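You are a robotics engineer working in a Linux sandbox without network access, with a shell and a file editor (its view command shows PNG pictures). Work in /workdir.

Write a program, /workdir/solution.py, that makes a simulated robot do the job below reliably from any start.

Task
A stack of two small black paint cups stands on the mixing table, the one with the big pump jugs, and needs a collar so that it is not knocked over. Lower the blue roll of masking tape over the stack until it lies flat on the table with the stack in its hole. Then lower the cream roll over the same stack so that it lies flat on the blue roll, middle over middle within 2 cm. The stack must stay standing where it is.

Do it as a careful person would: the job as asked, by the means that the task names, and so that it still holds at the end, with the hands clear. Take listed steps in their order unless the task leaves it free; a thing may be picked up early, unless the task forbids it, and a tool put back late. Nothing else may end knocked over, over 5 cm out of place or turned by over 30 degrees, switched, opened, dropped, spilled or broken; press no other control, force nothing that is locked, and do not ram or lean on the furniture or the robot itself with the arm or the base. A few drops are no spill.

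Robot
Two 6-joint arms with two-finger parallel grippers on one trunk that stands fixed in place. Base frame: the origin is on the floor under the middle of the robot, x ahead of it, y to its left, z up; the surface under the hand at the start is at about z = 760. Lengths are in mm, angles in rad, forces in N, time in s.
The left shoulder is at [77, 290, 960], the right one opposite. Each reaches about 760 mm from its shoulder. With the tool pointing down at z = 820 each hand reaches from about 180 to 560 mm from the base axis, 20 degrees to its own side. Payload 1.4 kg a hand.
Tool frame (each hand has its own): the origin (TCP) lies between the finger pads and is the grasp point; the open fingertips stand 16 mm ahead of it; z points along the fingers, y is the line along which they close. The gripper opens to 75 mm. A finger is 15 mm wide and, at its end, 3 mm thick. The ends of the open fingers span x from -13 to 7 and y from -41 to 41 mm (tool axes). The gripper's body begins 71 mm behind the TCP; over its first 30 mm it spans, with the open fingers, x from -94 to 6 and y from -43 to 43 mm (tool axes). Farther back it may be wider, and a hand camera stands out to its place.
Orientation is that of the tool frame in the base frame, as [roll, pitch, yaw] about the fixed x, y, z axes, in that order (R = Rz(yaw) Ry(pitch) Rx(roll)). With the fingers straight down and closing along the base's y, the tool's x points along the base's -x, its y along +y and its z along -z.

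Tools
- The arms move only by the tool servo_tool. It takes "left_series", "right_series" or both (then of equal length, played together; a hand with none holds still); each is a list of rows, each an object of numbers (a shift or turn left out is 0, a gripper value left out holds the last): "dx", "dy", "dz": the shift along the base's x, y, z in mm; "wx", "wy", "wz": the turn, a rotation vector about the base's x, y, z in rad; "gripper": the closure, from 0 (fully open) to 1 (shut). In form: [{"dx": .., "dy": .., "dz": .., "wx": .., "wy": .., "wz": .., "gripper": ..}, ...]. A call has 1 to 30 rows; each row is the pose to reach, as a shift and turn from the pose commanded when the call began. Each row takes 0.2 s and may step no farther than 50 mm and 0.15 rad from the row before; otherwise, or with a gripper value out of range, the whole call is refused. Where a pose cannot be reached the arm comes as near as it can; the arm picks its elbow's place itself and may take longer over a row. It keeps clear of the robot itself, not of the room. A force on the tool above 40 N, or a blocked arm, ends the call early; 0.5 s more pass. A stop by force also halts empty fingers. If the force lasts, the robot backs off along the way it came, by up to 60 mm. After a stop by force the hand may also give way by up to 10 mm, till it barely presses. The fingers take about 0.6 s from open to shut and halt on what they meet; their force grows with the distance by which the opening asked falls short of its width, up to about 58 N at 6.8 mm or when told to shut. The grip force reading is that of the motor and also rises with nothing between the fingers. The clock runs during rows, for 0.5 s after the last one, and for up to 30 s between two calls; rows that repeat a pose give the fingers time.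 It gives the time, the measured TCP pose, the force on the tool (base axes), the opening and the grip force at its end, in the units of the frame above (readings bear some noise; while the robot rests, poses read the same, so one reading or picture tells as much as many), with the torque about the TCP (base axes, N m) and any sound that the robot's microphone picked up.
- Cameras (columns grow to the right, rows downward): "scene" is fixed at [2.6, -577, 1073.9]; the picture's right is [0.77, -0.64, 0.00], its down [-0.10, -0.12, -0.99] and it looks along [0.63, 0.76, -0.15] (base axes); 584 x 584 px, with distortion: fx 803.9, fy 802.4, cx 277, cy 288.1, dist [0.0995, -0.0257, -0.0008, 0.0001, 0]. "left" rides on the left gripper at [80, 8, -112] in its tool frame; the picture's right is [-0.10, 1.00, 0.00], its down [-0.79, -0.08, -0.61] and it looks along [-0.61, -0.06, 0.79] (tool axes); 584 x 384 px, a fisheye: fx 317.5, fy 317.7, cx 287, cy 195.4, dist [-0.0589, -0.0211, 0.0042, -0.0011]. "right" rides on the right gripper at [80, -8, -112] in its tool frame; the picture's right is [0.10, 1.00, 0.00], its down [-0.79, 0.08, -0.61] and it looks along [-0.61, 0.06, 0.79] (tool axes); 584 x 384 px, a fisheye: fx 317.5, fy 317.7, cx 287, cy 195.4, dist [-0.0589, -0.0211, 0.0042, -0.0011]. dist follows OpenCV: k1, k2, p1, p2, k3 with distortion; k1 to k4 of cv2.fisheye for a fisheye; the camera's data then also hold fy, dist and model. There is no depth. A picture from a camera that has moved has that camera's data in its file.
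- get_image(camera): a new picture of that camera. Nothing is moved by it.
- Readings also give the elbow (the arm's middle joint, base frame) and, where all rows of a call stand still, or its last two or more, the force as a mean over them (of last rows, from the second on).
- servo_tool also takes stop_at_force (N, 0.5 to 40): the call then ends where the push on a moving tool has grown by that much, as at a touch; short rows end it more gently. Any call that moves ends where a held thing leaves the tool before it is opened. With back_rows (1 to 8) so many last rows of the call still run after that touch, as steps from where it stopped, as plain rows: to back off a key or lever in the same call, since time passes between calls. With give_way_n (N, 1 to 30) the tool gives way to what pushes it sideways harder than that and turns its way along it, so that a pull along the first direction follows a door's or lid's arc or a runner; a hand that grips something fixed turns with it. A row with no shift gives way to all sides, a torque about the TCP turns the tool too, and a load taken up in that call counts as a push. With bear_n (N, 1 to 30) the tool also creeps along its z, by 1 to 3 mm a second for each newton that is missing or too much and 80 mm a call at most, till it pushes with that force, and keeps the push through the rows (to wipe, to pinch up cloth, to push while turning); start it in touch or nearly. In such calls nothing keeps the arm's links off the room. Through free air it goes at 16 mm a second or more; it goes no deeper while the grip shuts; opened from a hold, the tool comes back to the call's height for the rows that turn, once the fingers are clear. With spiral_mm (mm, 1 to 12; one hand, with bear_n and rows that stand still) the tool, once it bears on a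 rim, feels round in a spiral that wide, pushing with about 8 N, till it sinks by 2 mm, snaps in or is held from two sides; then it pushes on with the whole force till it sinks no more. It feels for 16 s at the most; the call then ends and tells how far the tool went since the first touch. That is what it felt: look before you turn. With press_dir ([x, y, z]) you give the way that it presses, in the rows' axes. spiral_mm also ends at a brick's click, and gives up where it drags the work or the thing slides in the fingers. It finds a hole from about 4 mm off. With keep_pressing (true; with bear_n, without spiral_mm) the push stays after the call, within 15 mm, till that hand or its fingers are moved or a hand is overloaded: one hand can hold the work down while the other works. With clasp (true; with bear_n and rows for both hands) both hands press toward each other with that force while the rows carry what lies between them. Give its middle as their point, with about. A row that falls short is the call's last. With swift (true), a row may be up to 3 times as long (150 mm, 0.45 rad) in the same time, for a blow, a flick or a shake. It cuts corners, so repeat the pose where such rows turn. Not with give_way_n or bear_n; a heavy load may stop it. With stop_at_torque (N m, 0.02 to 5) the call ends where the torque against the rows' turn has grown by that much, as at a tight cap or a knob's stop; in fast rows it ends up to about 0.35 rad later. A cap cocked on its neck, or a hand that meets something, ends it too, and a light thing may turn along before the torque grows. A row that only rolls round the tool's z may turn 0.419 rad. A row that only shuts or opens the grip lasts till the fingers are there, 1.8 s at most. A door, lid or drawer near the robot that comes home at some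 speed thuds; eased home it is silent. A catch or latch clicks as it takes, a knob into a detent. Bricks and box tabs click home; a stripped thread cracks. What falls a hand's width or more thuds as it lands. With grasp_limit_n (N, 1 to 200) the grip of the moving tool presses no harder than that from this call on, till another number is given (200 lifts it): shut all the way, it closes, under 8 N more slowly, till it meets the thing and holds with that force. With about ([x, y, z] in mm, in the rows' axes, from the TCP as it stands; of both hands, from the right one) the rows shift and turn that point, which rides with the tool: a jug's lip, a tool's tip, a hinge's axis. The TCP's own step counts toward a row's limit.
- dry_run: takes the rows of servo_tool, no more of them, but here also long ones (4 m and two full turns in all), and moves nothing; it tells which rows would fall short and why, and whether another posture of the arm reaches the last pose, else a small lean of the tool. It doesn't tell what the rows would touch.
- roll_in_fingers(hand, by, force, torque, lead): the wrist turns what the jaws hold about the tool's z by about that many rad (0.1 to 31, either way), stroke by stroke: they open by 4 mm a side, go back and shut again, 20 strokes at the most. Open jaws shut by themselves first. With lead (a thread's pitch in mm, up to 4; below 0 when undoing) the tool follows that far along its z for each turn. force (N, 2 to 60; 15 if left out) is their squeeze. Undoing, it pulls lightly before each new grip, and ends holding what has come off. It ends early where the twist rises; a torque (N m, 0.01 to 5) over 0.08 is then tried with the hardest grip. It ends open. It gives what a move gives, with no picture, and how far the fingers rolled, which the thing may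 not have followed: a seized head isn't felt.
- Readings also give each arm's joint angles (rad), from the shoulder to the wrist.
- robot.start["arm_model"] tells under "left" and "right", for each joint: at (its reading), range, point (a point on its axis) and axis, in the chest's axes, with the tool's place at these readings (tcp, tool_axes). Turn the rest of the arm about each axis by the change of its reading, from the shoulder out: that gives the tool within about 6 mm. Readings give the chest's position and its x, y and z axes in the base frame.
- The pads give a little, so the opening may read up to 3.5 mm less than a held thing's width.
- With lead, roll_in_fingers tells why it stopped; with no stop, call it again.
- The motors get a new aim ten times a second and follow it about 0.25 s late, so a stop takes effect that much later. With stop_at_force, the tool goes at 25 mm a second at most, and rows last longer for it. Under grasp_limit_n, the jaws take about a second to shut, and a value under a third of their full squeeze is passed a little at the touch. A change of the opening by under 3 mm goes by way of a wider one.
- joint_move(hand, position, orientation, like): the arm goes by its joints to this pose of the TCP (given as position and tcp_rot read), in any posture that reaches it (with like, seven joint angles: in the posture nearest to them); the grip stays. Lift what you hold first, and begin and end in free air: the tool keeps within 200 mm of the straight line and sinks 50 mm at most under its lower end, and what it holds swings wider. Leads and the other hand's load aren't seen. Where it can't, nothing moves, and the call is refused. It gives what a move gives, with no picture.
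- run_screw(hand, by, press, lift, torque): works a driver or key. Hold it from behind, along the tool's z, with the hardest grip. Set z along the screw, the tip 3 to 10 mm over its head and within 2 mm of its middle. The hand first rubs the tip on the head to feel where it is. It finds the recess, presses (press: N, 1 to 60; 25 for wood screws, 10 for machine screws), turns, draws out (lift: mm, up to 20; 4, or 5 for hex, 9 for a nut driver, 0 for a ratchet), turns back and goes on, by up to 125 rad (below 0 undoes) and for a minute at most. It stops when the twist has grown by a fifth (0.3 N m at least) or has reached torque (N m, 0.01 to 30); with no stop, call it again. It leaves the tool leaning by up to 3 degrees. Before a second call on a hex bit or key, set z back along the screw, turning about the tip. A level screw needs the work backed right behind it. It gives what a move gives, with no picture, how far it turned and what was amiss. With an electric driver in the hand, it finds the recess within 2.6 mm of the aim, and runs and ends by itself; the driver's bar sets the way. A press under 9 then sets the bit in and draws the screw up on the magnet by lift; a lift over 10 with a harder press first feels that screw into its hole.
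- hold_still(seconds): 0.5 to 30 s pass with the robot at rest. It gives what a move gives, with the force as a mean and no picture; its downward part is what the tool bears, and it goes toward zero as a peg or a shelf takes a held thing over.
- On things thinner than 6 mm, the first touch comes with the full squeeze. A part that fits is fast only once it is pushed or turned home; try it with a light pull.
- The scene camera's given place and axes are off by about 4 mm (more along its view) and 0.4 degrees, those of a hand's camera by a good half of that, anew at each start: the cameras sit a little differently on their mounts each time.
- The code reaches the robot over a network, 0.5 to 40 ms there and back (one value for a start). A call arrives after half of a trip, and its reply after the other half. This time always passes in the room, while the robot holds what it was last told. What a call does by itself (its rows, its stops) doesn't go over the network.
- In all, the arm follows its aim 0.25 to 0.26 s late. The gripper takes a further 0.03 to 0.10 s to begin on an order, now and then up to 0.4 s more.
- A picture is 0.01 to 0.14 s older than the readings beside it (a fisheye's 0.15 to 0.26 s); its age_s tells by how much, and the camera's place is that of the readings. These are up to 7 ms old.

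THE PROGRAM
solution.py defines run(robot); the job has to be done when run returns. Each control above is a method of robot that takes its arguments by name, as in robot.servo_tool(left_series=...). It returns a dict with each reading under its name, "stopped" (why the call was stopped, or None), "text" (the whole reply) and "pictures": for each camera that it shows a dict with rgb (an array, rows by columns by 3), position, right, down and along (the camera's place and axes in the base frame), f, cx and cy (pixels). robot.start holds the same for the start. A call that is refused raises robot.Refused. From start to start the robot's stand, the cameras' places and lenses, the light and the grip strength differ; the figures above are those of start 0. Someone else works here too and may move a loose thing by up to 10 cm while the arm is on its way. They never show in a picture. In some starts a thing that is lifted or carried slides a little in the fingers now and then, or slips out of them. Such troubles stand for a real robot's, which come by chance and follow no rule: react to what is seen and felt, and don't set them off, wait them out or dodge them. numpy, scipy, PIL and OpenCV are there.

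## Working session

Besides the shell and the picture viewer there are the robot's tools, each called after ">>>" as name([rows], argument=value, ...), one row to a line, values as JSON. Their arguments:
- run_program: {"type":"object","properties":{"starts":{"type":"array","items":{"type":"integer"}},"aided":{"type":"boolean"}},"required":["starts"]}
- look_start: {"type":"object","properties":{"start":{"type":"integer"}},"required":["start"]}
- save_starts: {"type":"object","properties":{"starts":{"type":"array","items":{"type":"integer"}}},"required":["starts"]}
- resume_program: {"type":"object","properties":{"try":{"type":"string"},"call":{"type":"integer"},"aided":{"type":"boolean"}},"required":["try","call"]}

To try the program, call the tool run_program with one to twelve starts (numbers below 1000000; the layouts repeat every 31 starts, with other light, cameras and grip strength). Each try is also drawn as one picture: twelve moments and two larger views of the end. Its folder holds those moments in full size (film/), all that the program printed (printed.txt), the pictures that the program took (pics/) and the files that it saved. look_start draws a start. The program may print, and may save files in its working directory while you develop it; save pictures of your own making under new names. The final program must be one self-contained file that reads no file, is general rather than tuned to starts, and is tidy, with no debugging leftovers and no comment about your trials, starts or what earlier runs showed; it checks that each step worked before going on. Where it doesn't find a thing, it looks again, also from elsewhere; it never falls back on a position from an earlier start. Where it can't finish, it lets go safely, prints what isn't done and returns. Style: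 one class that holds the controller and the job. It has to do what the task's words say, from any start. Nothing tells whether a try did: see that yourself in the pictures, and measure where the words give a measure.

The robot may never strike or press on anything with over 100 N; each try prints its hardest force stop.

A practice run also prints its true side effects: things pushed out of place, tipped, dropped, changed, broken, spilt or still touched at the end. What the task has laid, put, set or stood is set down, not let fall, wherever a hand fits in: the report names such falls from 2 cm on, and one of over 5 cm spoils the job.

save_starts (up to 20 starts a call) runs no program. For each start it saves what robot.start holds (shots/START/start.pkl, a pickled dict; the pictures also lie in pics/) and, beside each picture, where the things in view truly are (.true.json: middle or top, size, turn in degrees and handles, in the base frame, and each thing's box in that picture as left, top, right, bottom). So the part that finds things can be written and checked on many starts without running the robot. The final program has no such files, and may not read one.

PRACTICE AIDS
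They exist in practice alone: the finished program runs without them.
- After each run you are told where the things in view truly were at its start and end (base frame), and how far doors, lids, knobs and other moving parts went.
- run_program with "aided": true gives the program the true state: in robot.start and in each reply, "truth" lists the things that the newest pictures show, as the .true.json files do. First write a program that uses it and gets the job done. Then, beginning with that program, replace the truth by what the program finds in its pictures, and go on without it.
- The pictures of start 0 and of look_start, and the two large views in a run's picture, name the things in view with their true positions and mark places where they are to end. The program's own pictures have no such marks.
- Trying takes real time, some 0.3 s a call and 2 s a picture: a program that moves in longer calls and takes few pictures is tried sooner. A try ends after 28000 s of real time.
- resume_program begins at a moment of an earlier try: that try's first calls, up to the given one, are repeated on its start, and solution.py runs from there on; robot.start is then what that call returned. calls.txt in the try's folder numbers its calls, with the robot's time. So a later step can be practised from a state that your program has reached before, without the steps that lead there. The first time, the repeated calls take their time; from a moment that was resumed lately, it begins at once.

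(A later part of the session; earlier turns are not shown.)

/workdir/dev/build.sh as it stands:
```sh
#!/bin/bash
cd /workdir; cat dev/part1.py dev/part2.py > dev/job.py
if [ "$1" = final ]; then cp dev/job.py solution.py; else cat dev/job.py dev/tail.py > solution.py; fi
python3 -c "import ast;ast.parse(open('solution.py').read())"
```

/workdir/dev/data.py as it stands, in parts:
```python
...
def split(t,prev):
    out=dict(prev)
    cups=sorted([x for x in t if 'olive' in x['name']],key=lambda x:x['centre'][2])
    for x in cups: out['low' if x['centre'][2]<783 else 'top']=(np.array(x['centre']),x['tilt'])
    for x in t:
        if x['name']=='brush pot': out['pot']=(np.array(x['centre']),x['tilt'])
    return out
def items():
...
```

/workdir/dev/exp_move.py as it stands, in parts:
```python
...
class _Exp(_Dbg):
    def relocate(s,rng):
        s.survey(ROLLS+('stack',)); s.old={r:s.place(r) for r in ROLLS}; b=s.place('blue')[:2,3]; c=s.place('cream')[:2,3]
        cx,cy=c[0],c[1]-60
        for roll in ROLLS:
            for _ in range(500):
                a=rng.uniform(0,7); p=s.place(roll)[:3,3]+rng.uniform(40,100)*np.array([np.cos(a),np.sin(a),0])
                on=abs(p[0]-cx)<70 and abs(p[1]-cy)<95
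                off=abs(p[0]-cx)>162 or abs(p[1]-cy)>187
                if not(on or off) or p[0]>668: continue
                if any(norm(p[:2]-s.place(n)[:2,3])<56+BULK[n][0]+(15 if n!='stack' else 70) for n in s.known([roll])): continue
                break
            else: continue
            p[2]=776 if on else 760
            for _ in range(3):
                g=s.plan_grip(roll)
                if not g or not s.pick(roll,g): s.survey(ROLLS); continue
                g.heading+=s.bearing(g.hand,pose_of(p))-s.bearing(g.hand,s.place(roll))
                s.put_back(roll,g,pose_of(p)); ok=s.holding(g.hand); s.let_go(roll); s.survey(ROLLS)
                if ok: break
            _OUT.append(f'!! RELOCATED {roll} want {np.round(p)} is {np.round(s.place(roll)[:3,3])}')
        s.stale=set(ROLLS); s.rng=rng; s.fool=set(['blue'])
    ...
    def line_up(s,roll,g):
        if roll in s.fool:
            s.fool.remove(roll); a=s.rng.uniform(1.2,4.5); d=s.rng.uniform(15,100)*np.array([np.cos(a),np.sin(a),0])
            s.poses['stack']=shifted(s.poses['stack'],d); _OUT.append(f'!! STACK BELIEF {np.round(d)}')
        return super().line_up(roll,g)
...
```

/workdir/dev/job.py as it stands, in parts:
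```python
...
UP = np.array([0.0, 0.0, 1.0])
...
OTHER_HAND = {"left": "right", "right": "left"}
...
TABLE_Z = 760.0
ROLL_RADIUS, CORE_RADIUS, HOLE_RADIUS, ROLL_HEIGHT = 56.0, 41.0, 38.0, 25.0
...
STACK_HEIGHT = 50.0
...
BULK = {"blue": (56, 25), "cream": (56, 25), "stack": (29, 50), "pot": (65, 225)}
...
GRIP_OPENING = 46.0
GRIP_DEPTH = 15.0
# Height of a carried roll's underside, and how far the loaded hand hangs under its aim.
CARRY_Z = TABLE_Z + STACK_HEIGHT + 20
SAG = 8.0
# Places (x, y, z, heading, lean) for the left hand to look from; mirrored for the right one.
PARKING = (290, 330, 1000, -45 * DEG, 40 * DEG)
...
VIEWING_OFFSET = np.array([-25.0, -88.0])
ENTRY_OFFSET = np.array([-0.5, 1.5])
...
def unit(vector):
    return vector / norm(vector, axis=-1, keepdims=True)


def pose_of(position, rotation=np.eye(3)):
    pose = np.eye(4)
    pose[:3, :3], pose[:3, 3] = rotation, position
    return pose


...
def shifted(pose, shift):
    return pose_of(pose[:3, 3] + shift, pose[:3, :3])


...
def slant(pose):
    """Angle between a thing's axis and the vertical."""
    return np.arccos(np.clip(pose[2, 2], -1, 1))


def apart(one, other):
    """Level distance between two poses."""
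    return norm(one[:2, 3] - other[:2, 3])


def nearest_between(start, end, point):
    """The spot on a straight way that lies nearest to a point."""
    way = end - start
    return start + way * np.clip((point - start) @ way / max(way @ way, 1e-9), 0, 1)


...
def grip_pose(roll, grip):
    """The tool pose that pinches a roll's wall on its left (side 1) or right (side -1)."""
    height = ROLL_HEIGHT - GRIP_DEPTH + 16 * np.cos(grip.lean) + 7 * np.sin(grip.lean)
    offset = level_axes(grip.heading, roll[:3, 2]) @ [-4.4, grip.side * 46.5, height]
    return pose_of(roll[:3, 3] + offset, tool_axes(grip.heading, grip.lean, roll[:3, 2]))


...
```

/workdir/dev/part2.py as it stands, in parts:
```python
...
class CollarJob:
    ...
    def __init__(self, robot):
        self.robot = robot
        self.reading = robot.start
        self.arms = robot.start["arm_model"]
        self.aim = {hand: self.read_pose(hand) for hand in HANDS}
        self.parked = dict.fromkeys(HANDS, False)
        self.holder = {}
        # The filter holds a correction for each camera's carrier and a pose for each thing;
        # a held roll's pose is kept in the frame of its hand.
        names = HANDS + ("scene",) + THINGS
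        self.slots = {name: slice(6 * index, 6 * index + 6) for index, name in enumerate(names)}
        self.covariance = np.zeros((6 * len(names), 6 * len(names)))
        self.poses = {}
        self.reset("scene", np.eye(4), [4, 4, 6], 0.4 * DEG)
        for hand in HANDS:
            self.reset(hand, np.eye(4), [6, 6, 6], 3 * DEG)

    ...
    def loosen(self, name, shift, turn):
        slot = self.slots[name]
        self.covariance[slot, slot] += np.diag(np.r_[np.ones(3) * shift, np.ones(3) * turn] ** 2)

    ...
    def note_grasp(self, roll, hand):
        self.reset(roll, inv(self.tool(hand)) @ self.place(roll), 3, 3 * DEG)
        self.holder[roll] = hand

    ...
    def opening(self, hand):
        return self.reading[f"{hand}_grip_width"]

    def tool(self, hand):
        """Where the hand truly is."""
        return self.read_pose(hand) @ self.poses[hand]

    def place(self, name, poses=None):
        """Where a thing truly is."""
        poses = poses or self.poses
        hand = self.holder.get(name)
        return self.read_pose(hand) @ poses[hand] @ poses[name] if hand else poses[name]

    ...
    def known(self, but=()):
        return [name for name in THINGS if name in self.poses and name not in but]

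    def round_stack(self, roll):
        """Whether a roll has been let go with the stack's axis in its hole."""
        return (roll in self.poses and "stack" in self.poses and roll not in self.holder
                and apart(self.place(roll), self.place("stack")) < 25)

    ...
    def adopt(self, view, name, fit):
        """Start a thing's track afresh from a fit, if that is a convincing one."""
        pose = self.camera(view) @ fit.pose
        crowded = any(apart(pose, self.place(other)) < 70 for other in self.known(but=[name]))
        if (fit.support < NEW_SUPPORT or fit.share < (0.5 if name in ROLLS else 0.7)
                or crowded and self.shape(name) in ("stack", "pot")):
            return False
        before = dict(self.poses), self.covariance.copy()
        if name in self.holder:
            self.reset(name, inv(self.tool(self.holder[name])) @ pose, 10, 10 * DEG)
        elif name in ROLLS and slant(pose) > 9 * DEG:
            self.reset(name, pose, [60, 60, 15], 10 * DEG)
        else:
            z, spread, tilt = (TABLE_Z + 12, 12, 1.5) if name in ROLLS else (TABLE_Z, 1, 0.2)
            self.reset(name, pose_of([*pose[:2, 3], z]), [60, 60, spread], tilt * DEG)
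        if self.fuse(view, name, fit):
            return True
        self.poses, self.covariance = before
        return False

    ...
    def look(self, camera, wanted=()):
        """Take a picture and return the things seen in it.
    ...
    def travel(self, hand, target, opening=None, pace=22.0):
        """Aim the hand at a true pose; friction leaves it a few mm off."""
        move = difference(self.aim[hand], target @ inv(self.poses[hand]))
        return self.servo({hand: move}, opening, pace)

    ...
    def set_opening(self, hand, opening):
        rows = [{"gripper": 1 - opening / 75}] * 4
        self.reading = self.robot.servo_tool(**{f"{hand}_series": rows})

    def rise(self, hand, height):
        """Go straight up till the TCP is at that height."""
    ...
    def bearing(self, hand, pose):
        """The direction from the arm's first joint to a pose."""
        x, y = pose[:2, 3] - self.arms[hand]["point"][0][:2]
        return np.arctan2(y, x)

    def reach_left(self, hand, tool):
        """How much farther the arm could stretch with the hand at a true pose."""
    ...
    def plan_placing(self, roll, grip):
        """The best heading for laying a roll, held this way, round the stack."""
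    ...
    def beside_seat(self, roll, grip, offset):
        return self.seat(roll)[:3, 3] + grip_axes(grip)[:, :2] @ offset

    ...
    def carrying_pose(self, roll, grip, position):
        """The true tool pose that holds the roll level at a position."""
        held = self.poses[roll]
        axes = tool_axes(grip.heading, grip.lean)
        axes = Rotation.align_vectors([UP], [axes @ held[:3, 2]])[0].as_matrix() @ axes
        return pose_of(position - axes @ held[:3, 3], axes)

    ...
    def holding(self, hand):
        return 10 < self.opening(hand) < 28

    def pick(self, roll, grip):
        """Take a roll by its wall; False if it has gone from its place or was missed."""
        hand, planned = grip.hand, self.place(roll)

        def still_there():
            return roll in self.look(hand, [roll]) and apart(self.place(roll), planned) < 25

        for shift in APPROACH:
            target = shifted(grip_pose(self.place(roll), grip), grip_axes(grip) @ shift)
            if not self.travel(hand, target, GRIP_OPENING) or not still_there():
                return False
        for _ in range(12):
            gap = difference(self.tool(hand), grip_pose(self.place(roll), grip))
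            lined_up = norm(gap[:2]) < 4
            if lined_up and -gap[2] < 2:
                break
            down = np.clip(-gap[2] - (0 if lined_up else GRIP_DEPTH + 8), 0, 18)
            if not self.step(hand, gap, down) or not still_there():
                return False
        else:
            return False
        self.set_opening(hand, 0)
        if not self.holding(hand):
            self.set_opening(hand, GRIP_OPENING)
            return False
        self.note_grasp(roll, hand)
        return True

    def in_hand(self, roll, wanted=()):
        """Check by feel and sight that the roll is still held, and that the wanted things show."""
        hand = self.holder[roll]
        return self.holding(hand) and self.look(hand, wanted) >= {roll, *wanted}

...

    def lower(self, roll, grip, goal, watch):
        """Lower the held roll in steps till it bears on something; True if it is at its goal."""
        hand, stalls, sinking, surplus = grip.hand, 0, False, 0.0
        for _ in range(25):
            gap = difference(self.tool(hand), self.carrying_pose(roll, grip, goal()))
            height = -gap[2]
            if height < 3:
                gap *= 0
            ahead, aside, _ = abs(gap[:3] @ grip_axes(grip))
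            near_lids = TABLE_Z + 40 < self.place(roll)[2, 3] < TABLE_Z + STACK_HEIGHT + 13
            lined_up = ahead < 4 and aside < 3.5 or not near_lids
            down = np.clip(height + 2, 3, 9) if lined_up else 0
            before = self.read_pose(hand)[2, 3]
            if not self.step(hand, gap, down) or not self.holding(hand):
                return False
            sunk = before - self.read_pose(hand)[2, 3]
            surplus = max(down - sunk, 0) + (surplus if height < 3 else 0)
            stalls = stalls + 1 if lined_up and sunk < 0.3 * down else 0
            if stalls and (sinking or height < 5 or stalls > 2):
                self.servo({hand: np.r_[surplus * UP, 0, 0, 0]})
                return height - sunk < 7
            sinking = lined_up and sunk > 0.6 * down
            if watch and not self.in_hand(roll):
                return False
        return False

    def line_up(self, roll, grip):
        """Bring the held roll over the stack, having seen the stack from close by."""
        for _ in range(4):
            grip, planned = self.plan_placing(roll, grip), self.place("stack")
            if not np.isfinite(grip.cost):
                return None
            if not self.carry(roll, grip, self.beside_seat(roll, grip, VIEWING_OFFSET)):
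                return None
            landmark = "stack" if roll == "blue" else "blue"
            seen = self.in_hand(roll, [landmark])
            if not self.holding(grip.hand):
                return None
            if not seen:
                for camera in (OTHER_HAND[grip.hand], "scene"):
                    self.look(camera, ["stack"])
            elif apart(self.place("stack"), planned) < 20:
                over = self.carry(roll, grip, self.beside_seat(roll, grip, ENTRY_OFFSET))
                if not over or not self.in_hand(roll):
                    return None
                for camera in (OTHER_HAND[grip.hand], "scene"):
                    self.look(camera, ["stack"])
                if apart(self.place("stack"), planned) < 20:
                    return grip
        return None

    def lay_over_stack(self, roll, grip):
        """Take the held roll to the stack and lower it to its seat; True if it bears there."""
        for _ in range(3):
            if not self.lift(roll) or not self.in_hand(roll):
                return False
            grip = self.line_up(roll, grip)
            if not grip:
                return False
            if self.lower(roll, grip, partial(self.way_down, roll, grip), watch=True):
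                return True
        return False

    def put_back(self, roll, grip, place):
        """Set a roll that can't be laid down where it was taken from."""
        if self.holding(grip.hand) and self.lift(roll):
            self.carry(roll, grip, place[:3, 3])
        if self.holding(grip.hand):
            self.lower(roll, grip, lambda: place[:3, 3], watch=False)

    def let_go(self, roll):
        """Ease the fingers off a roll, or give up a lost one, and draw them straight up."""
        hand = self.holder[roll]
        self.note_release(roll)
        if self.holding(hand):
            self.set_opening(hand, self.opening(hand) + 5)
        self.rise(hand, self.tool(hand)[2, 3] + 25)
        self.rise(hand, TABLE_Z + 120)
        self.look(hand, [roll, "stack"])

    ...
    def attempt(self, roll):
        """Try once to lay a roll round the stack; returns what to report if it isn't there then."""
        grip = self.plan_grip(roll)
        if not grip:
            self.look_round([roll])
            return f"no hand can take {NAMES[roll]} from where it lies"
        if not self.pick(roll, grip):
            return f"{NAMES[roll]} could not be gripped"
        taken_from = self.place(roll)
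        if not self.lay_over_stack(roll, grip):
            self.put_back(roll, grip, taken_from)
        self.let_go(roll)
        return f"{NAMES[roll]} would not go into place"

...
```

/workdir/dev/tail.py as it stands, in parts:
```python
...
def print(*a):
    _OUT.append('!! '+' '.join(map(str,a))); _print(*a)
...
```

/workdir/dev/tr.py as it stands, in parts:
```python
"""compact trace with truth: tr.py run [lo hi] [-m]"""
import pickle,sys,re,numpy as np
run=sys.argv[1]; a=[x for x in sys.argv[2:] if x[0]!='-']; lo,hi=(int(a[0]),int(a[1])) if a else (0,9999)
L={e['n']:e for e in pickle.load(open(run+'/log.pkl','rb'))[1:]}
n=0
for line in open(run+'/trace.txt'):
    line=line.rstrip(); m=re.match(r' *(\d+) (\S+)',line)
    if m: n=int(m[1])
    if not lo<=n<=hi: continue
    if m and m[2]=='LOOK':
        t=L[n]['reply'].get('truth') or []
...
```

```bash
cd /workdir && python3 dev/tr.py runs/019_start32 182 189 -m | cut -c1-150; cat > dev/t21.py <<'EOF'
"""heights at lift, viewing spot, hover; what the observers saw"""
import sys; sys.path.insert(0,'dev')
import pickle
from job import *
for run in sys.argv[1:]:
    L=pickle.load(open(run+'/log.pkl','rb')); G=[e for e in L if e['kind']=='get_image' and 'holder' in e]; out=[]
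    def low(e):
        (r,h),=e['holder'].items(); c=[x for x in e['reply']['truth'] if x['name']=='masking tape']
        x=min(c,key=lambda x:norm(np.array(x['centre'])-e['places'][r][:3,3])); return f"{x['centre'][2]-12.4:.0f}t{x['tilt']}"
    for i in range(3,len(G)-1):
        a,b,c=G[i-1],G[i],G[i+1]
        if a['holder'] and b['holder'] and c['camera']=='scene' and b['camera']!=a['camera'] and G[i-3]['holder'] and G[i-2]['holder']:
            (r,h),=a['holder'].items(); sn=lambda e:''.join(sorted(x[0] for x in e['seen'] if x!='pot' and (x!='cream' or r=='cream')))
            out.append(f"{r[0]}{h[0]} {low(G[i-3])}>{low(G[i-2])}>{low(a)} [{sn(G[i-2])}|{sn(a)}|{sn(b)}|{sn(c)}]")
    print(run[5:8],run.split('start')[1],'  '.join(out))
EOF
python3 dev/t21.py runs/01[6789]_start*
```

```text
182 t311.0 l d[0.0 0.0 0.0] -> [601.0, 49.6, 794.4] w18.3 F[4 -1 2]
183 t312.9 l d[0.0 0.0 55.3] -> [592.7, 53.7, 820.3] w18.3 F[-0 0 -3]
184 t314.3 l d[5.5 -2.7 29.0] -> [602.1, 49.3, 857.2] w18.3 F[12 -5 1]
185 left b[382 -135 759]0.0d C*[623 84 838]2.1d(.91/.85) s[393 -143 759] |T (385,-131,760) (624,86,839t2) 
186 t318.6 l d[-192.2 -135.9 -29.4] -> [407.1, -85.0, 829.4] w18.3 F[4 -4 -1]
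187 left B[382 -135 759]0.1d(.87/.54) C*[436 -66 810]4.7d(.91/.85) S[393 -143 759](.88/.64) |T (385,-131,760) (441,-67,808t5) (396,-138,796) (391,-135
188 t321.4 l d[-53.5 -67.6 0.6] -> [362.0, -154.5, 847.0] w18.3 F[-4 6 0]
189 left b[382 -135 759]0.1d(.70/.53) C*[392 -136 828]1.6d(.80/.84) s[393 -143 759](.37/.28) |T (372,-153,760) (395,-138,826t2) (348,-183,806t71) (379
016 6 br 851t1>831t2>834t1 [bs|b|bs|bs]  cl 837t2>824t2>836t1 [bcs|c|bcs|bcs]
016 7 br 828t3>835t1>833t1 [bs|b|bs|bs]  cl 844t2>816t1>837t1 [bcs|c|bs|bcs]
016 8 br 831t11>835t3>835t1 [bs|b|bs|bs]  cl 832t3>824t1>835t1 [bcs|c|bs|bcs]
017 10 bl 848t1>823t2>832t1 [bs|b|bs|bs]  cl 839t2>824t2>835t0 [bcs|c|bcs|bcs]
017 11 bl 832t2>827t2>834t1 [bs|b|bs|bs]  cl 832t3>826t2>834t1 [bcs|c|bs|bcs]
017 12 br 852t1>829t2>832t0 [bs|b|bs|bs]  cl 841t2>825t2>834t1 [bcs|c|bcs|bcs]
017 13 bl 846t1>822t2>834t1 [bs|bs|bs|bs]  cl 841t2>825t2>835t1 [bcs|c|bs|bcs]
017 14 bl 835t2>827t2>833t1 [bs|b|bs|bs]  cl 831t3>826t2>834t1 [bcs|c|bcs|bs]
017 15 br 849t1>831t2>832t1 [bs|b|bs|bs]  cl 839t2>823t2>836t0 [bcs|c|bcs|bcs]
017 16 bl 841t2>826t3>839t1 [bs|b|bs|bs]  cl 836t3>827t2>837t1 [bcs|c|bs|bcs]
017 17 bl 833t3>826t3>829t2 [bs|b|bs|bs]  cl 838t2>826t3>835t2 [bcs|c|bs|bcs]
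017 18 br 838t2>831t2>834t2 [bs|b|bs|bs]  cl 845t2>823t2>835t5 [bcs|c|bcs|bs]
017 9 bl 841t1>823t2>834t1 [bs|bs|bs|bs]  cl 839t2>824t2>837t1 [bcs|c|bs|bcs]
018 19 bl 847t1>823t2>837t0 [bs|bs|bs|bs]  cl 838t2>824t2>836t0 [bcs|c|bs|bcs]
018 20 bl 831t3>826t2>837t1 [bs|bs|bs|bs]  cl 832t2>824t2>833t1 [bcs|c|bs|bcs]
018 21 bl 842t2>824t2>834t1 [bs|bs|bs|bs]  cl 840t2>823t2>834t1 [bcs|c|bs|bcs]
018 22 bl 838t2>827t2>837t1 [bs|b|bs|bs]  cl 831t2>825t2>836t1 [bcs|c|bcs|bcs]
018 23 bl 833t2>826t2>835t1 [bs|b|bs|]  cl 833t2>827t2>835t2 [bcs|c|bs|b]
018 24 bl 839t2>826t2>833t1 [bs|b|bs|bs]  cl 831t2>826t2>835t1 [bcs|c|bs|bcs]
018 25 bl 839t2>826t2>836t0 [bs|b|bs|bs]  cl 835t3>826t2>835t1 [bcs|c|bs|bcs]
018 26 bl 829t3>827t2>831t1 [bs|b|bs|bs]  cl 831t3>826t2>834t1 [bcs|c|bs|bcs]
018 27 bl 836t2>827t2>834t1 [bs|b|bs|bs]  cl 834t2>825t1>835t1 [bcs|c|bcs|bcs]
018 28 bl 830t3>827t2>833t1 [bs|b|bs|bs]  cl 835t3>825t2>834t1 [bcs|c|bs|bcs]
018 29 bl 836t2>826t2>832t1 [bs|b|bs|bs]  cl 833t3>823t1>834t1 [bcs|c|bcs|bcs]
018 30 bl 837t2>826t2>832t1 [bs|b|bs|b]  cl 824t2>825t2>835t1 [bcs|c|bcs|b]
019 31 br 836t1>835t1>834t0 [bs|bs|bs|bs]  cl 832t2>833t1>835t1 [bcs|bc|bcs|bs]
019 32 br 838t2>825t3>821t3 [bs|b|bs|b]  br 829t1>825t2>823t2 [bs|b|bs|b]  br 831t1>825t3>824t3 [bs|b|b|b]  cl 839t2>808t5>826t2 [bcs|c||c]
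019 33 br 831t3>831t3>831t2 [b|b||b]  br 831t2>831t2>832t2 [b|b||b]  br 832t2>831t2>832t2 [b|b||b]  br 848t2>833t5>833t1 [bs|b|bs|bs]  cl 839t2>823t0>834t1 [bcs|bc|bs|bs]
019 34 bl 840t0>846t2>845t2 [bs|bs|bs|b]  cl 832t3>835t1>845t1 [bcs|bcs|bcs|bcs]
019 35 bl 825t3>825t3>830t2 [b|b|b|b]  bl 830t2>830t2>830t2 [b|b|b|b]  bl 830t2>830t2>830t2 [b|b|b|b]  bl 852t1>822t3>834t2 [bs|b|bs|bs]  cl 850t6>826t3>837t2 [bcs|bc|bcs|bcs]
019 37 bl 827t2>834t2>828t2 [bs|b|bs|bs]  cl 830t3>828t2>839t1 [bcs|bc|bs|bcs]
```

```bash
cd /workdir && for s in 33 35; do n=$(grep -B1 "LINEUP failed" runs/019_start$s/trace.txt | head -1 | awk '{print $1}'); python3 dev/tr.py runs/019_start$s $((n-22)) $((n+1)) | sed 's/ [cC]\[6[0-9 ]*\][0-9.]*d\(([^)]*)\)\?//' | cut -c1-150; echo; done
```

```text
 88 right B[587 -26 776]0.3d(.84/.87) s[392 -100 760] |T (584,-26,776) (604,133,776) (390,-100,796) (390,-100,771)
 92 right B*[585 -28 840]1.3d(.79/.86) s[393 -100 760] |T (581,-28,841t2) (604,133,776) (390,-100,796) (390,-100,771)
!! STACK BELIEF [ 7. 61.  0.]
 95 right B*[441 -118 830]1.6d(.75/.86) s[400 -39 760](.27/.48) |T (436,-120,831t3) (604,133,776) (390,-100,796) (390,-100,771)
 96 left b*[441 -118 830]1.6d(.55/.73) s[400 -39 760](.92/1.00) |T (436,-120,831t3) (604,133,776) (390,-100,796) (390,-100,771)
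 97 scene B*[439 -120 830]2.4d(.85/1.00) s[400 -39 760](.90/.81) |T (436,-120,831t3) (604,133,776) (390,-100,796) (390,-100,771)
 99 right B*[429 -127 830]2.0d(.75/.85) s[400 -39 760](.40/1.00) |T (428,-128,831t2) (604,133,776) (390,-100,796) (390,-100,771)
100 left b*[429 -127 830]2.0d(.52/.83) s[400 -39 760](.93/1.00) |T (428,-128,831t2) (604,133,776) (390,-100,796) (390,-100,771)
101 scene B*[431 -127 830]2.0d(.87/1.00) s[400 -39 760](.90/.75) |T (428,-128,831t2) (604,133,776) (390,-100,796) (390,-100,771)
103 right B*[430 -127 830]1.5d(.75/.86) s[400 -38 760](.40/1.00) |T (427,-128,832t2) (604,133,776) (390,-100,796) (390,-100,771)
104 left b*[430 -127 830]1.5d(.54/.84) s[400 -38 760](.95/1.00) |T (427,-128,832t2) (604,133,776) (390,-100,796) (390,-100,771)
105 scene B*[430 -127 830]1.5d(.84/1.00) s[400 -38 760](.89/.76) |T (426,-128,831t2) (604,133,776) (390,-100,796) (390,-100,771)
107 right B*[430 -127 831]1.4d(.75/.85) s[400 -38 760](.41/1.00) |T (427,-128,832t2) (604,133,776) (390,-100,796) (390,-100,771)
108 left b*[430 -127 831]1.4d(.53/.85) s[400 -38 760](.93/1.00) |T (427,-128,832t2) (604,133,776) (390,-100,796) (390,-100,771)
109 scene B*[430 -127 831]1.4d(.85/1.00) s[400 -38 760](.89/.75) |T (427,-128,832t2) (604,133,776) (390,-100,796) (390,-100,771)
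LINEUP failed

 97 left B[563 -60 774]0.5d(.82/.94) S[386 -154 759](.92/.53) |T (565,-54,776) (634,79,783t7) (390,-150,796) (390,-150,771)
 99 left B[563 -60 774]0.5d(.83/.87) S[386 -154 759](.95/.50) |T (565,-54,776) (634,79,783t7) (390,-150,796) (390,-150,771)
103 left B*[562 -59 855]0.3d(.79/.83) S[386 -154 759](.84/.54) |T (564,-54,857t1) (634,79,783t7) (390,-150,796) (390,-150,771)
!! STACK BELIEF [-53.  -7.   0.]
105 left B*[402 -100 825]2.3d(.84/.84) s[333 -162 759](.55/.24) |T (407,-91,825t3) (634,79,783t7) (390,-150,796) (390,-150,771)
106 right B*[401 -97 826]3.2d(.65/1.00) s[333 -162 759](.84/1.00) |T (406,-91,825t3) (634,79,783t7) (390,-150,796) (390,-150,771)
107 scene B*[402 -94 824]2.6d(.68/1.00) s[333 -162 759](.91/.62) |T (406,-91,825t3) (634,79,783t7) (390,-150,796) (390,-150,771)
109 left B*[402 -100 828]2.1d(.85/.83) s[333 -162 759](.86/.24) |T (406,-97,830t2) (634,79,783t7) (390,-150,796) (390,-150,771)
110 right B*[402 -100 829]2.3d(.66/1.00) s[333 -162 759](.82/1.00) |T (406,-97,830t2) (634,79,783t7) (390,-150,796) (390,-150,771)
111 scene B*[402 -100 829]1.9d(.69/1.00) s[333 -162 759](.93/.69) |T (406,-97,830t2) (634,79,783t7) (390,-150,796) (390,-150,771)
113 left B*[402 -100 829]1.9d(.85/.84) s[333 -162 759](.89/.22) |T (406,-97,830t2) (634,79,783t7) (390,-150,796) (390,-150,771)
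114 right B*[402 -100 829]2.1d(.65/1.00) s[333 -162 759](.83/1.00) |T (406,-98,830t2) (634,79,783t7) (390,-150,796) (390,-150,771)
115 scene B*[402 -100 829]1.8d(.71/1.00) s[333 -162 759](.93/.69) |T (406,-98,830t2) (634,79,783t7) (390,-150,796) (390,-150,771)
117 left B*[402 -101 829]1.9d(.84/.84) s[333 -162 759](.89/.22) |T (406,-98,830t2) (634,79,783t7) (390,-150,796) (390,-150,771)
118 right B*[402 -101 829]2.0d(.64/1.00) s[333 -162 759](.84/1.00) |T (406,-98,830t2) (634,79,783t7) (390,-150,796) (390,-150,771)
119 scene B*[402 -101 829]1.7d(.70/1.00) s[333 -162 759](.92/.68) |T (406,-98,830t2) (634,79,783t7) (390,-150,796) (390,-150,771)
LINEUP failed
```

```bash
cd /workdir && python3 - <<'EOF'
s=open('dev/part2.py').read()
def rep(a,b):
    global s
    assert s.count(a)==1,(s.count(a),a)
    s=s.replace(a,b)
rep("""        crowded = any(apart(pose, self.place(other)) < 70 for other in self.known(but=[name]))
""","""        crowded = any(apart(pose, self.place(other)) < 70
                      for other in self.known(but=[name, *self.holder]))
""")
rep("""        self.holder = {}
""","""        self.holder = {}
        self.sag = SAG
""")
rep("""        self.note_grasp(roll, hand)
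        return True
""","""        self.note_grasp(roll, hand)
        self.sag = SAG
        return True
""")
a=s.index("    def in_hand(self"); b=s.index("    def lower(self")
s=s[:a]+'''    def in_hand(self, roll):
        """Check by feel and sight that the roll is still held."""
        hand = self.holder[roll]
        return self.holding(hand) and roll in self.look(hand)

    def shortfall(self, roll):
        """How far the roll's lowest edge is under the carrying height."""
        pose = self.place(roll)
        return CARRY_Z - pose[2, 3] + ROLL_RADIUS * np.sin(slant(pose))

    def lift(self, roll):
        """Raise the held roll till it clears the stack."""
        hand = self.holder[roll]
        self.rise(hand, self.tool(hand)[2, 3] + self.shortfall(roll))
        return self.holding(hand) and self.shortfall(roll) < HEADROOM / 2

    def carry(self, roll, grip, position):
        """Take the held roll to a position at carrying height, round the pot if need be."""
        way = [position[:2]]
        if "pot" in self.poses:
            pot, room = self.place("pot")[:2, 3], ROLL_RADIUS + BULK["pot"][0]
            nearest = nearest_between(self.place(roll)[:2, 3], position[:2], pot)
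            if norm(nearest - pot) < min(room, norm(position[:2] - pot)) - 10:
                way.insert(0, pot + (room + 10) * unit(nearest - pot))
        for spot in way:
            pose = self.carrying_pose(roll, grip, np.r_[spot, CARRY_Z + self.sag])
            if not self.travel(grip.hand, pose, pace=15.0):
                return False
            if self.shortfall(roll) > HEADROOM / 2:
                self.sag += self.shortfall(roll) / 2
                if not self.lift(roll):
                    return False
        return self.holding(grip.hand)

'''+s[b:]
a=s.index("    def line_up(self"); b=s.index("    def lay_over_stack(self")
s=s[:a]+'''    def line_up(self, roll, grip):
        """Bring the held roll over the stack, seeing the stack first from beside it, then under it.

        Returns the grip with the heading that the hand has there, or None.
        """
        landmarks = {"stack", "blue"} - {roll}
        onlookers = (OTHER_HAND[grip.hand], "scene")

        def sighted(cameras):
            seen = set().union(*(self.look(camera, landmarks) for camera in cameras))
            return bool(seen & landmarks) and apart(self.place("stack"), planned) < 20

        for turn in range(4):
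            grip, planned = self.plan_placing(roll, grip), self.place("stack")
            if not (np.isfinite(grip.cost)
                    and self.carry(roll, grip, self.beside_seat(roll, grip, VIEWING_OFFSET))):
                return None
            self.loosen("stack", np.array([1, 1, 0]) * STACK_DRIFT[roll], 0)
            if not sighted([grip.hand]):
                sighted(onlookers)
                continue
            if not (self.carry(roll, grip, self.beside_seat(roll, grip, ENTRY_OFFSET))
                    and self.in_hand(roll)):
                return None
            if sighted(onlookers) or turn > 1 and apart(self.place("stack"), planned) < 8:
                return grip
        return None

'''+s[b:]
rep("""            self.set_opening(hand, self.opening(hand) + 5)
""","""            narrow = self.opening(hand) + 5
            self.set_opening(hand, narrow if self.round_stack(roll) else GRIP_OPENING)
""")
open('dev/part2.py','w').write(s)
s=open('dev/part1.py').read()
rep("""# Height of a carried roll's underside, and how far the loaded hand hangs under its aim.
CARRY_Z = TABLE_Z + STACK_HEIGHT + 20
SAG = 8.0
""","""# A roll is carried this high above the stack; the loaded hand hangs about SAG under its aim.
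HEADROOM = 28.0
CARRY_Z = TABLE_Z + STACK_HEIGHT + HEADROOM
SAG = 10.0
# How far the stack may have been nudged unseen by the time that a roll gets to it.
STACK_DRIFT = {"blue": 12.0, "cream": 2.0}
""")
open('dev/part1.py','w').write(s)
s=open('dev/exp_move.py').read()
rep("""s.rng.uniform(15,100)*""","""(s.rng.uniform(10,30) if s.rng.random()<.5 else s.rng.uniform(30,100))*""")
rep("""                g.heading+=s.bearing(g.hand,pose_of(p))-s.bearing(g.hand,s.place(roll))
""","""                g.heading+=s.bearing(g.hand,pose_of(p))-s.bearing(g.hand,s.place(roll))
                while s.reach_left(g.hand,shifted(grip_pose(pose_of(p),g),60*UP))<12: p[:2]+=0.1*(s.place(roll)[:2,3]-p[:2])
""")
rep("while s.reach_left(g.hand,shifted(grip_pose(pose_of(p),g),60*UP))<12: p[:2]+=","for _ in range(30):\n                    if s.reach_left(g.hand,shifted(grip_pose(pose_of(p),g),60*UP))<12: p[:2]+=")
open('dev/exp_move.py','w').write(s)
EOF
dev/build.sh; awk 'length>100{print FILENAME": "FNR": "length}' dev/job.py; cat dev/exp_move.py >> solution.py; python3 -c "import ast;ast.parse(open('solution.py').read())"; python3 dev/t3.py | head -6
```

```text
left side -1 head -50 lean 37 cost 3.7 | place -56 3.8 (1.9s)
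    left side -1 head -29 lean 34 cost 3.2 | place -46 5.6 (1.7s)
left side -1 head -57 lean 34 cost 2.4 | place -64 2.9 (2.3s)
    left side -1 head -25 lean 31 cost 2.6 | place -54 5.3 (2.2s)
left side -1 head -53 lean 34 cost 2.4 | place -60 3.0 (2.5s)
    left side -1 head -20 lean 31 cost 2.7 | place -50 5.3 (2.2s)
```

```bash
cd /workdir && python3 - <<'EOF'
s=open('dev/part2.py').read()
def rep(a,b):
    global s
    assert s.count(a)==1,(s.count(a),a)
    s=s.replace(a,b)
rep("""        for spot in way:
            pose = self.carrying_pose(roll, grip, np.r_[spot, CARRY_Z + self.sag])
            if not self.travel(grip.hand, pose, pace=15.0):
                return False
            if self.shortfall(roll) > HEADROOM / 2:
                self.sag += self.shortfall(roll) / 2
                if not self.lift(roll):
                    return False
        return self.holding(grip.hand)
""","""        for spot in way:
            if self.shortfall(roll) > HEADROOM / 2:
                self.sag += min(self.shortfall(roll) / 2, 10)
                if not self.lift(roll):
                    return False
            pose = self.carrying_pose(roll, grip, np.r_[spot, CARRY_Z + self.sag])
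            if not self.travel(grip.hand, pose, pace=15.0) or not self.holding(grip.hand):
                return False
        return True
""")
rep("self.look(camera, landmarks) for camera","self.look(camera, [\"stack\"]) for camera")
a=s.index("    def put_back(self"); b=s.index("    def let_go(self")
s=s[:a]+'''    def put_back(self, roll, grip, position):
        """Set a roll that can't be laid down where it was taken from, or else where it is."""
        if not (self.lift(roll) and self.carry(roll, grip, position)):
            position = np.r_[self.place(roll)[:2, 3], TABLE_Z]
        if self.holding(grip.hand):
            self.lower(roll, grip, lambda: position, watch=False)

'''+s[b:]
rep("""        taken_from = self.place(roll)
        if not self.lay_over_stack(roll, grip):
""","""        taken_from = self.place(roll)[:3, 3]
        if not self.lay_over_stack(roll, grip) and self.holding(grip.hand):
""")
open('dev/part2.py','w').write(s)
s=open('dev/exp_move.py').read()
rep("s.put_back(roll,g,pose_of(p))","s.put_back(roll,g,p)")
open('dev/exp_move.py','w').write(s)
EOF
dev/build.sh; awk 'length>100{print FILENAME": "FNR": "length}' dev/job.py; cat dev/exp_move.py >> solution.py; python3 -c "import ast;ast.parse(open('solution.py').read())"
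```

```text
(no output)
```

>>> run_program(starts=[32,33,35,38,40,41], aided=true)

```text
start 32: the program ran to its end; ended at 315 s after 193 calls; force stops 0; side effects: none; picture: runs/020_start32/film.png
truly, at the start (base frame, mm): masking tape middle [540.0, -60.0, 788.0], turned -90.0 degrees; mixing table top [615.0, -581.0, 760.0], turned -90.0 degrees; masking tape middle [570.0, 60.0, 788.0], turned -90.0 degrees; cup lid middle [390.0, -150.0, 809.0], turned -90.0 degrees; small cup of olive paint middle [390.0, -150.0, 796.0], turned -90.0 degrees; cup lid middle [390.0, -150.0, 784.0], turned -90.0 degrees; small cup of olive paint middle [390.0, -150.0, 771.0], turned -90.0 degrees; wide brush middle [533.0, -214.0, 873.0], turned -2.0 degrees; round brush middle [583.0, -187.0, 872.0], turned -122.0 degrees; flat brush middle [581.0, -244.0, 872.0], turned 119.0 degrees; brush pot middle [565.0, -215.0, 815.0], turned -90.0 degrees; small canvas middle [570.0, 0.0, 768.0], turned 0.0 degrees; stir stick middle [485.0, -440.0, 761.0], turned -88.0 degrees; mixing cup of coral paint middle [550.0, -410.0, 775.0], turned 67.0 degrees; mixing cup of blue paint middle [610.0, -330.0, 775.0], turned -12.0 degrees; spare cup of pink paint middle [705.0, -265.0, 775.0], turned -111.0 degrees
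truly, at the end (base frame, mm): masking tape middle [388.0, -144.0, 772.0], turned -108.0 degrees; mixing table top [615.0, -581.0, 760.0], turned -90.0 degrees; masking tape middle [390.0, -153.0, 797.0], turned -114.0 degrees; cup lid middle [395.0, -152.0, 809.0], turned -91.0 degrees; small cup of olive paint middle [395.0, -152.0, 796.0], turned -91.0 degrees; wide brush middle [533.0, -214.0, 873.0], turned -2.0 degrees; stir stick middle [485.0, -440.0, 761.0], turned -88.0 degrees; flat brush middle [581.0, -244.0, 872.0], turned 119.0 degrees; round brush middle [583.0, -187.0, 872.0], turned -122.0 degrees; mixing cup of coral paint middle [550.0, -410.0, 775.0], turned 67.0 degrees; brush pot middle [565.0, -215.0, 815.0], turned -90.0 degrees; mixing cup of blue paint middle [610.0, -330.0, 775.0], turned -12.0 degrees; mixing cup of white paint middle [545.0, -570.0, 775.0], turned 179.0 degrees; mixing cup of yellow paint middle [605.0, -490.0, 775.0], turned -26.0 degrees; cup lid middle [674.0, 428.0, 822.0], turned 4.0 degrees; cup of black paint middle [674.0, 428.0, 806.0], turned 4.0 degrees
Done: both rolls lie flat round the stack.

start 33: the program ran to its end; ended at 337 s after 213 calls; force stops 0; side effects: none; picture: runs/020_start33/film.png
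truly, at the start (base frame, mm): masking tape middle [540.0, -10.0, 788.0], turned -90.0 degrees; mixing table top [615.0, -531.0, 760.0], turned -90.0 degrees; masking tape middle [570.0, 110.0, 788.0], turned -90.0 degrees; cup lid middle [390.0, -100.0, 809.0], turned -90.0 degrees; small cup of olive paint middle [390.0, -100.0, 796.0], turned -90.0 degrees; cup lid middle [390.0, -100.0, 784.0], turned -90.0 degrees; small cup of olive paint middle [390.0, -100.0, 771.0], turned -90.0 degrees; wide brush middle [533.0, -164.0, 873.0], turned -2.0 degrees; round brush middle [583.0, -137.0, 872.0], turned -122.0 degrees; flat brush middle [581.0, -194.0, 872.0], turned 119.0 degrees; brush pot middle [565.0, -165.0, 815.0], turned -90.0 degrees; small canvas middle [570.0, 50.0, 768.0], turned 0.0 degrees; stir stick middle [485.0, -390.0, 761.0], turned -88.0 degrees; mixing cup of blue paint middle [610.0, -280.0, 775.0], turned -12.0 degrees; mixing cup of coral paint middle [550.0, -360.0, 775.0], turned 67.0 degrees; portion cup middle [710.0, 120.0, 775.0], turned 139.0 degrees
truly, at the end (base frame, mm): masking tape middle [390.0, -91.0, 772.0], turned -83.0 degrees; mixing table top [615.0, -531.0, 760.0], turned -90.0 degrees; masking tape middle [391.0, -103.0, 797.0], turned -99.0 degrees; stir stick middle [485.0, -390.0, 761.0], turned -88.0 degrees; cup lid middle [396.0, -101.0, 809.0], turned -90.0 degrees; wide brush middle [533.0, -164.0, 873.0], turned -2.0 degrees; small cup of olive paint middle [396.0, -101.0, 796.0], turned -90.0 degrees; small cup of olive paint middle [390.0, -100.0, 771.0], turned -90.0 degrees; flat brush middle [581.0, -194.0, 872.0], turned 119.0 degrees; mixing cup of coral paint middle [550.0, -360.0, 775.0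], turned 67.0 degrees; round brush middle [583.0, -137.0, 872.0], turned -122.0 degrees; brush pot middle [565.0, -165.0, 815.0], turned -90.0 degrees; mixing cup of white paint middle [545.0, -520.0, 775.0], turned 179.0 degrees; mixing cup of blue paint middle [610.0, -280.0, 775.0], turned -12.0 degrees; mixing cup of yellow paint middle [605.0, -440.0, 775.0], turned -26.0 degrees; water cup middle [550.0, -625.0, 803.0], turned -90.0 degrees
Done: both rolls lie flat round the stack.

start 35: the program ran to its end; ended at 332 s after 190 calls; force stops 0; side effects: none; picture: runs/020_start35/film.png
truly, at the start (base frame, mm): masking tape middle [540.0, -60.0, 788.0], turned -90.0 degrees; mixing table top [615.0, -581.0, 760.0], turned -90.0 degrees; masking tape middle [570.0, 60.0, 788.0], turned -90.0 degrees; cup lid middle [390.0, -150.0, 809.0], turned -90.0 degrees; small cup of olive paint middle [390.0, -150.0, 796.0], turned -90.0 degrees; cup lid middle [390.0, -150.0, 784.0], turned -90.0 degrees; small cup of olive paint middle [390.0, -150.0, 771.0], turned -90.0 degrees; wide brush middle [533.0, -214.0, 873.0], turned -2.0 degrees; round brush middle [583.0, -187.0, 872.0], turned -122.0 degrees; flat brush middle [581.0, -244.0, 872.0], turned 119.0 degrees; brush pot middle [565.0, -215.0, 815.0], turned -90.0 degrees; small canvas middle [570.0, 0.0, 768.0], turned 0.0 degrees; stir stick middle [485.0, -440.0, 761.0], turned -88.0 degrees; mixing cup of blue paint middle [610.0, -330.0, 775.0], turned -12.0 degrees; mixing cup of coral paint middle [550.0, -410.0, 775.0], turned 67.0 degrees
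truly, at the end (base frame, mm): masking tape middle [391.0, -143.0, 772.0], turned -83.0 degrees; mixing table top [615.0, -581.0, 760.0], turned -90.0 degrees; masking tape middle [390.0, -154.0, 797.0], turned -98.0 degrees; cup lid middle [393.0, -154.0, 809.0], turned -88.0 degrees; small cup of olive paint middle [393.0, -154.0, 796.0], turned -88.0 degrees; wide brush middle [533.0, -214.0, 873.0], turned -2.0 degrees; stir stick middle [485.0, -440.0, 761.0], turned -88.0 degrees; flat brush middle [581.0, -244.0, 872.0], turned 119.0 degrees; round brush middle [583.0, -187.0, 872.0], turned -122.0 degrees; mixing cup of coral paint middle [550.0, -410.0, 775.0], turned 67.0 degrees; brush pot middle [565.0, -215.0, 815.0], turned -90.0 degrees; mixing cup of blue paint middle [610.0, -330.0, 775.0], turned -12.0 degrees; mixing cup of white paint middle [545.0, -570.0, 775.0], turned 179.0 degrees; mixing cup of yellow paint middle [605.0, -490.0, 775.0], turned -26.0 degrees; cup lid middle [674.0, 428.0, 822.0], turned 4.0 degrees; cup of black paint middle [674.0, 428.0, 806.0], turned 4.0 degrees
Done: both rolls lie flat round the stack.

start 38: the program ran to its end; ended at 299 s after 185 calls; force stops 0; side effects: none; picture: runs/020_start38/film.png
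truly, at the start (base frame, mm): masking tape middle [540.0, -60.0, 788.0], turned -90.0 degrees; mixing table top [615.0, -581.0, 760.0], turned -90.0 degrees; masking tape middle [570.0, 60.0, 788.0], turned -90.0 degrees; cup lid middle [390.0, -150.0, 809.0], turned -90.0 degrees; small cup of olive paint middle [390.0, -150.0, 796.0], turned -90.0 degrees; cup lid middle [390.0, -150.0, 784.0], turned -90.0 degrees; small cup of olive paint middle [390.0, -150.0, 771.0], turned -90.0 degrees; wide brush middle [533.0, -214.0, 873.0], turned -2.0 degrees; round brush middle [583.0, -187.0, 872.0], turned -122.0 degrees; small canvas middle [570.0, 0.0, 768.0], turned 0.0 degrees; flat brush middle [581.0, -244.0, 872.0], turned 119.0 degrees; brush pot middle [565.0, -215.0, 815.0], turned -90.0 degrees; portion cup middle [710.0, 70.0, 775.0], turned 139.0 degrees; stir stick middle [485.0, -440.0, 761.0], turned -88.0 degrees; mixing cup of blue paint middle [610.0, -330.0, 775.0], turned -12.0 degrees; mixing cup of coral paint middle [550.0, -410.0, 775.0], turned 67.0 degrees
truly, at the end (base frame, mm): masking tape middle [388.0, -143.0, 772.0], turned -98.0 degrees; mixing table top [615.0, -581.0, 760.0], turned -90.0 degrees; masking tape middle [389.0, -155.0, 797.0], turned -97.0 degrees; cup lid middle [393.0, -153.0, 809.0], turned -90.0 degrees; small cup of olive paint middle [393.0, -153.0, 796.0], turned -90.0 degrees; wide brush middle [533.0, -214.0, 873.0], turned -2.0 degrees; stir stick middle [485.0, -440.0, 761.0], turned -88.0 degrees; flat brush middle [581.0, -244.0, 872.0], turned 119.0 degrees; round brush middle [583.0, -187.0, 872.0], turned -122.0 degrees; mixing cup of coral paint middle [550.0, -410.0, 775.0], turned 67.0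 degrees; brush pot middle [565.0, -215.0, 815.0], turned -90.0 degrees; mixing cup of blue paint middle [610.0, -330.0, 775.0], turned -12.0 degrees; mixing cup of white paint middle [545.0, -570.0, 775.0], turned 179.0 degrees; mixing cup of yellow paint middle [605.0, -490.0, 775.0], turned -26.0 degrees; cup lid middle [674.0, 428.0, 822.0], turned 4.0 degrees; cup of black paint middle [674.0, 428.0, 806.0], turned 4.0 degrees
Done: both rolls lie flat round the stack.

start 40: the program ran to its end; ended at 305 s after 197 calls; force stops 0; side effects: none; picture: runs/020_start40/film.png
truly, at the start (base frame, mm): masking tape middle [590.0, -10.0, 788.0], turned -90.0 degrees; mixing table top [665.0, -531.0, 760.0], turned -90.0 degrees; masking tape middle [620.0, 110.0, 788.0], turned -90.0 degrees; cup lid middle [440.0, -100.0, 809.0], turned -90.0 degrees; small cup of olive paint middle [440.0, -100.0, 796.0], turned -90.0 degrees; cup lid middle [440.0, -100.0, 784.0], turned -90.0 degrees; small cup of olive paint middle [440.0, -100.0, 771.0], turned -90.0 degrees; wide brush middle [583.0, -164.0, 873.0], turned -2.0 degrees; flat brush middle [631.0, -194.0, 872.0], turned 119.0 degrees; round brush middle [633.0, -137.0, 872.0], turned -122.0 degrees; brush pot middle [615.0, -165.0, 815.0], turned -90.0 degrees; stir stick middle [535.0, -390.0, 761.0], turned -88.0 degrees; mixing cup of coral paint middle [600.0, -360.0, 775.0], turned 67.0 degrees; small canvas middle [620.0, 50.0, 768.0], turned 0.0 degrees; mixing cup of blue paint middle [660.0, -280.0, 775.0], turned -12.0 degrees; mixing cup of yellow paint middle [655.0, -440.0, 775.0], turned -26.0 degrees
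truly, at the end (base frame, mm): masking tape middle [435.0, -106.0, 772.0], turned -77.0 degrees; mixing table top [665.0, -531.0, 760.0], turned -90.0 degrees; masking tape middle [441.0, -103.0, 797.0], turned -97.0 degrees; cup lid middle [443.0, -96.0, 809.0], turned -91.0 degrees; stir stick middle [535.0, -390.0, 761.0], turned -88.0 degrees; small cup of olive paint middle [443.0, -96.0, 796.0], turned -91.0 degrees; wide brush middle [583.0, -164.0, 873.0], turned -2.0 degrees; mixing cup of coral paint middle [600.0, -360.0, 775.0], turned 67.0 degrees; flat brush middle [631.0, -194.0, 872.0], turned 119.0 degrees; round brush middle [633.0, -137.0, 872.0], turned -122.0 degrees; brush pot middle [615.0, -165.0, 815.0], turned -90.0 degrees; mixing cup of white paint middle [595.0, -520.0, 775.0], turned 179.0 degrees; mixing cup of blue paint middle [660.0, -280.0, 775.0], turned -12.0 degrees; mixing cup of yellow paint middle [655.0, -440.0, 775.0], turned -26.0 degrees
Done: both rolls lie flat round the stack.

start 41: the program ran to its end; ended at 284 s after 182 calls; force stops 0; side effects: none; picture: runs/020_start41/film.png
truly, at the start (base frame, mm): masking tape middle [540.0, -60.0, 788.0], turned -90.0 degrees; mixing table top [615.0, -581.0, 760.0], turned -90.0 degrees; masking tape middle [570.0, 60.0, 788.0], turned -90.0 degrees; cup lid middle [390.0, -150.0, 809.0], turned -90.0 degrees; small cup of olive paint middle [390.0, -150.0, 796.0], turned -90.0 degrees; cup lid middle [390.0, -150.0, 784.0], turned -90.0 degrees; small cup of olive paint middle [390.0, -150.0, 771.0], turned -90.0 degrees; small canvas middle [570.0, 0.0, 768.0], turned 0.0 degrees; wide brush middle [533.0, -214.0, 873.0], turned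 -2.0 degrees; round brush middle [583.0, -187.0, 872.0], turned -122.0 degrees; flat brush middle [581.0, -244.0, 872.0], turned 119.0 degrees; brush pot middle [565.0, -215.0, 815.0], turned -90.0 degrees; portion cup middle [710.0, 70.0, 775.0], turned 139.0 degrees
truly, at the end (base frame, mm): masking tape middle [383.0, -153.0, 772.0], turned -92.0 degrees; mixing table top [615.0, -581.0, 760.0], turned -90.0 degrees; masking tape middle [390.0, -151.0, 797.0], turned -115.0 degrees; cup lid middle [394.0, -148.0, 809.0], turned -90.0 degrees; small cup of olive paint middle [394.0, -148.0, 796.0], turned -90.0 degrees; wide brush middle [533.0, -214.0, 873.0], turned -2.0 degrees; stir stick middle [485.0, -440.0, 761.0], turned -88.0 degrees; flat brush middle [581.0, -244.0, 872.0], turned 119.0 degrees; round brush middle [583.0, -187.0, 872.0], turned -122.0 degrees; mixing cup of coral paint middle [550.0, -410.0, 775.0], turned 67.0 degrees; brush pot middle [565.0, -215.0, 815.0], turned -90.0 degrees; mixing cup of blue paint middle [610.0, -330.0, 775.0], turned -12.0 degrees; mixing cup of white paint middle [545.0, -570.0, 775.0], turned 179.0 degrees; mixing cup of yellow paint middle [605.0, -490.0, 775.0], turned -26.0 degrees; cup lid middle [674.0, 428.0, 822.0], turned 4.0 degrees; cup of black paint middle [674.0, 428.0, 806.0], turned 4.0 degrees
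Done: both rolls lie flat round the stack.
```

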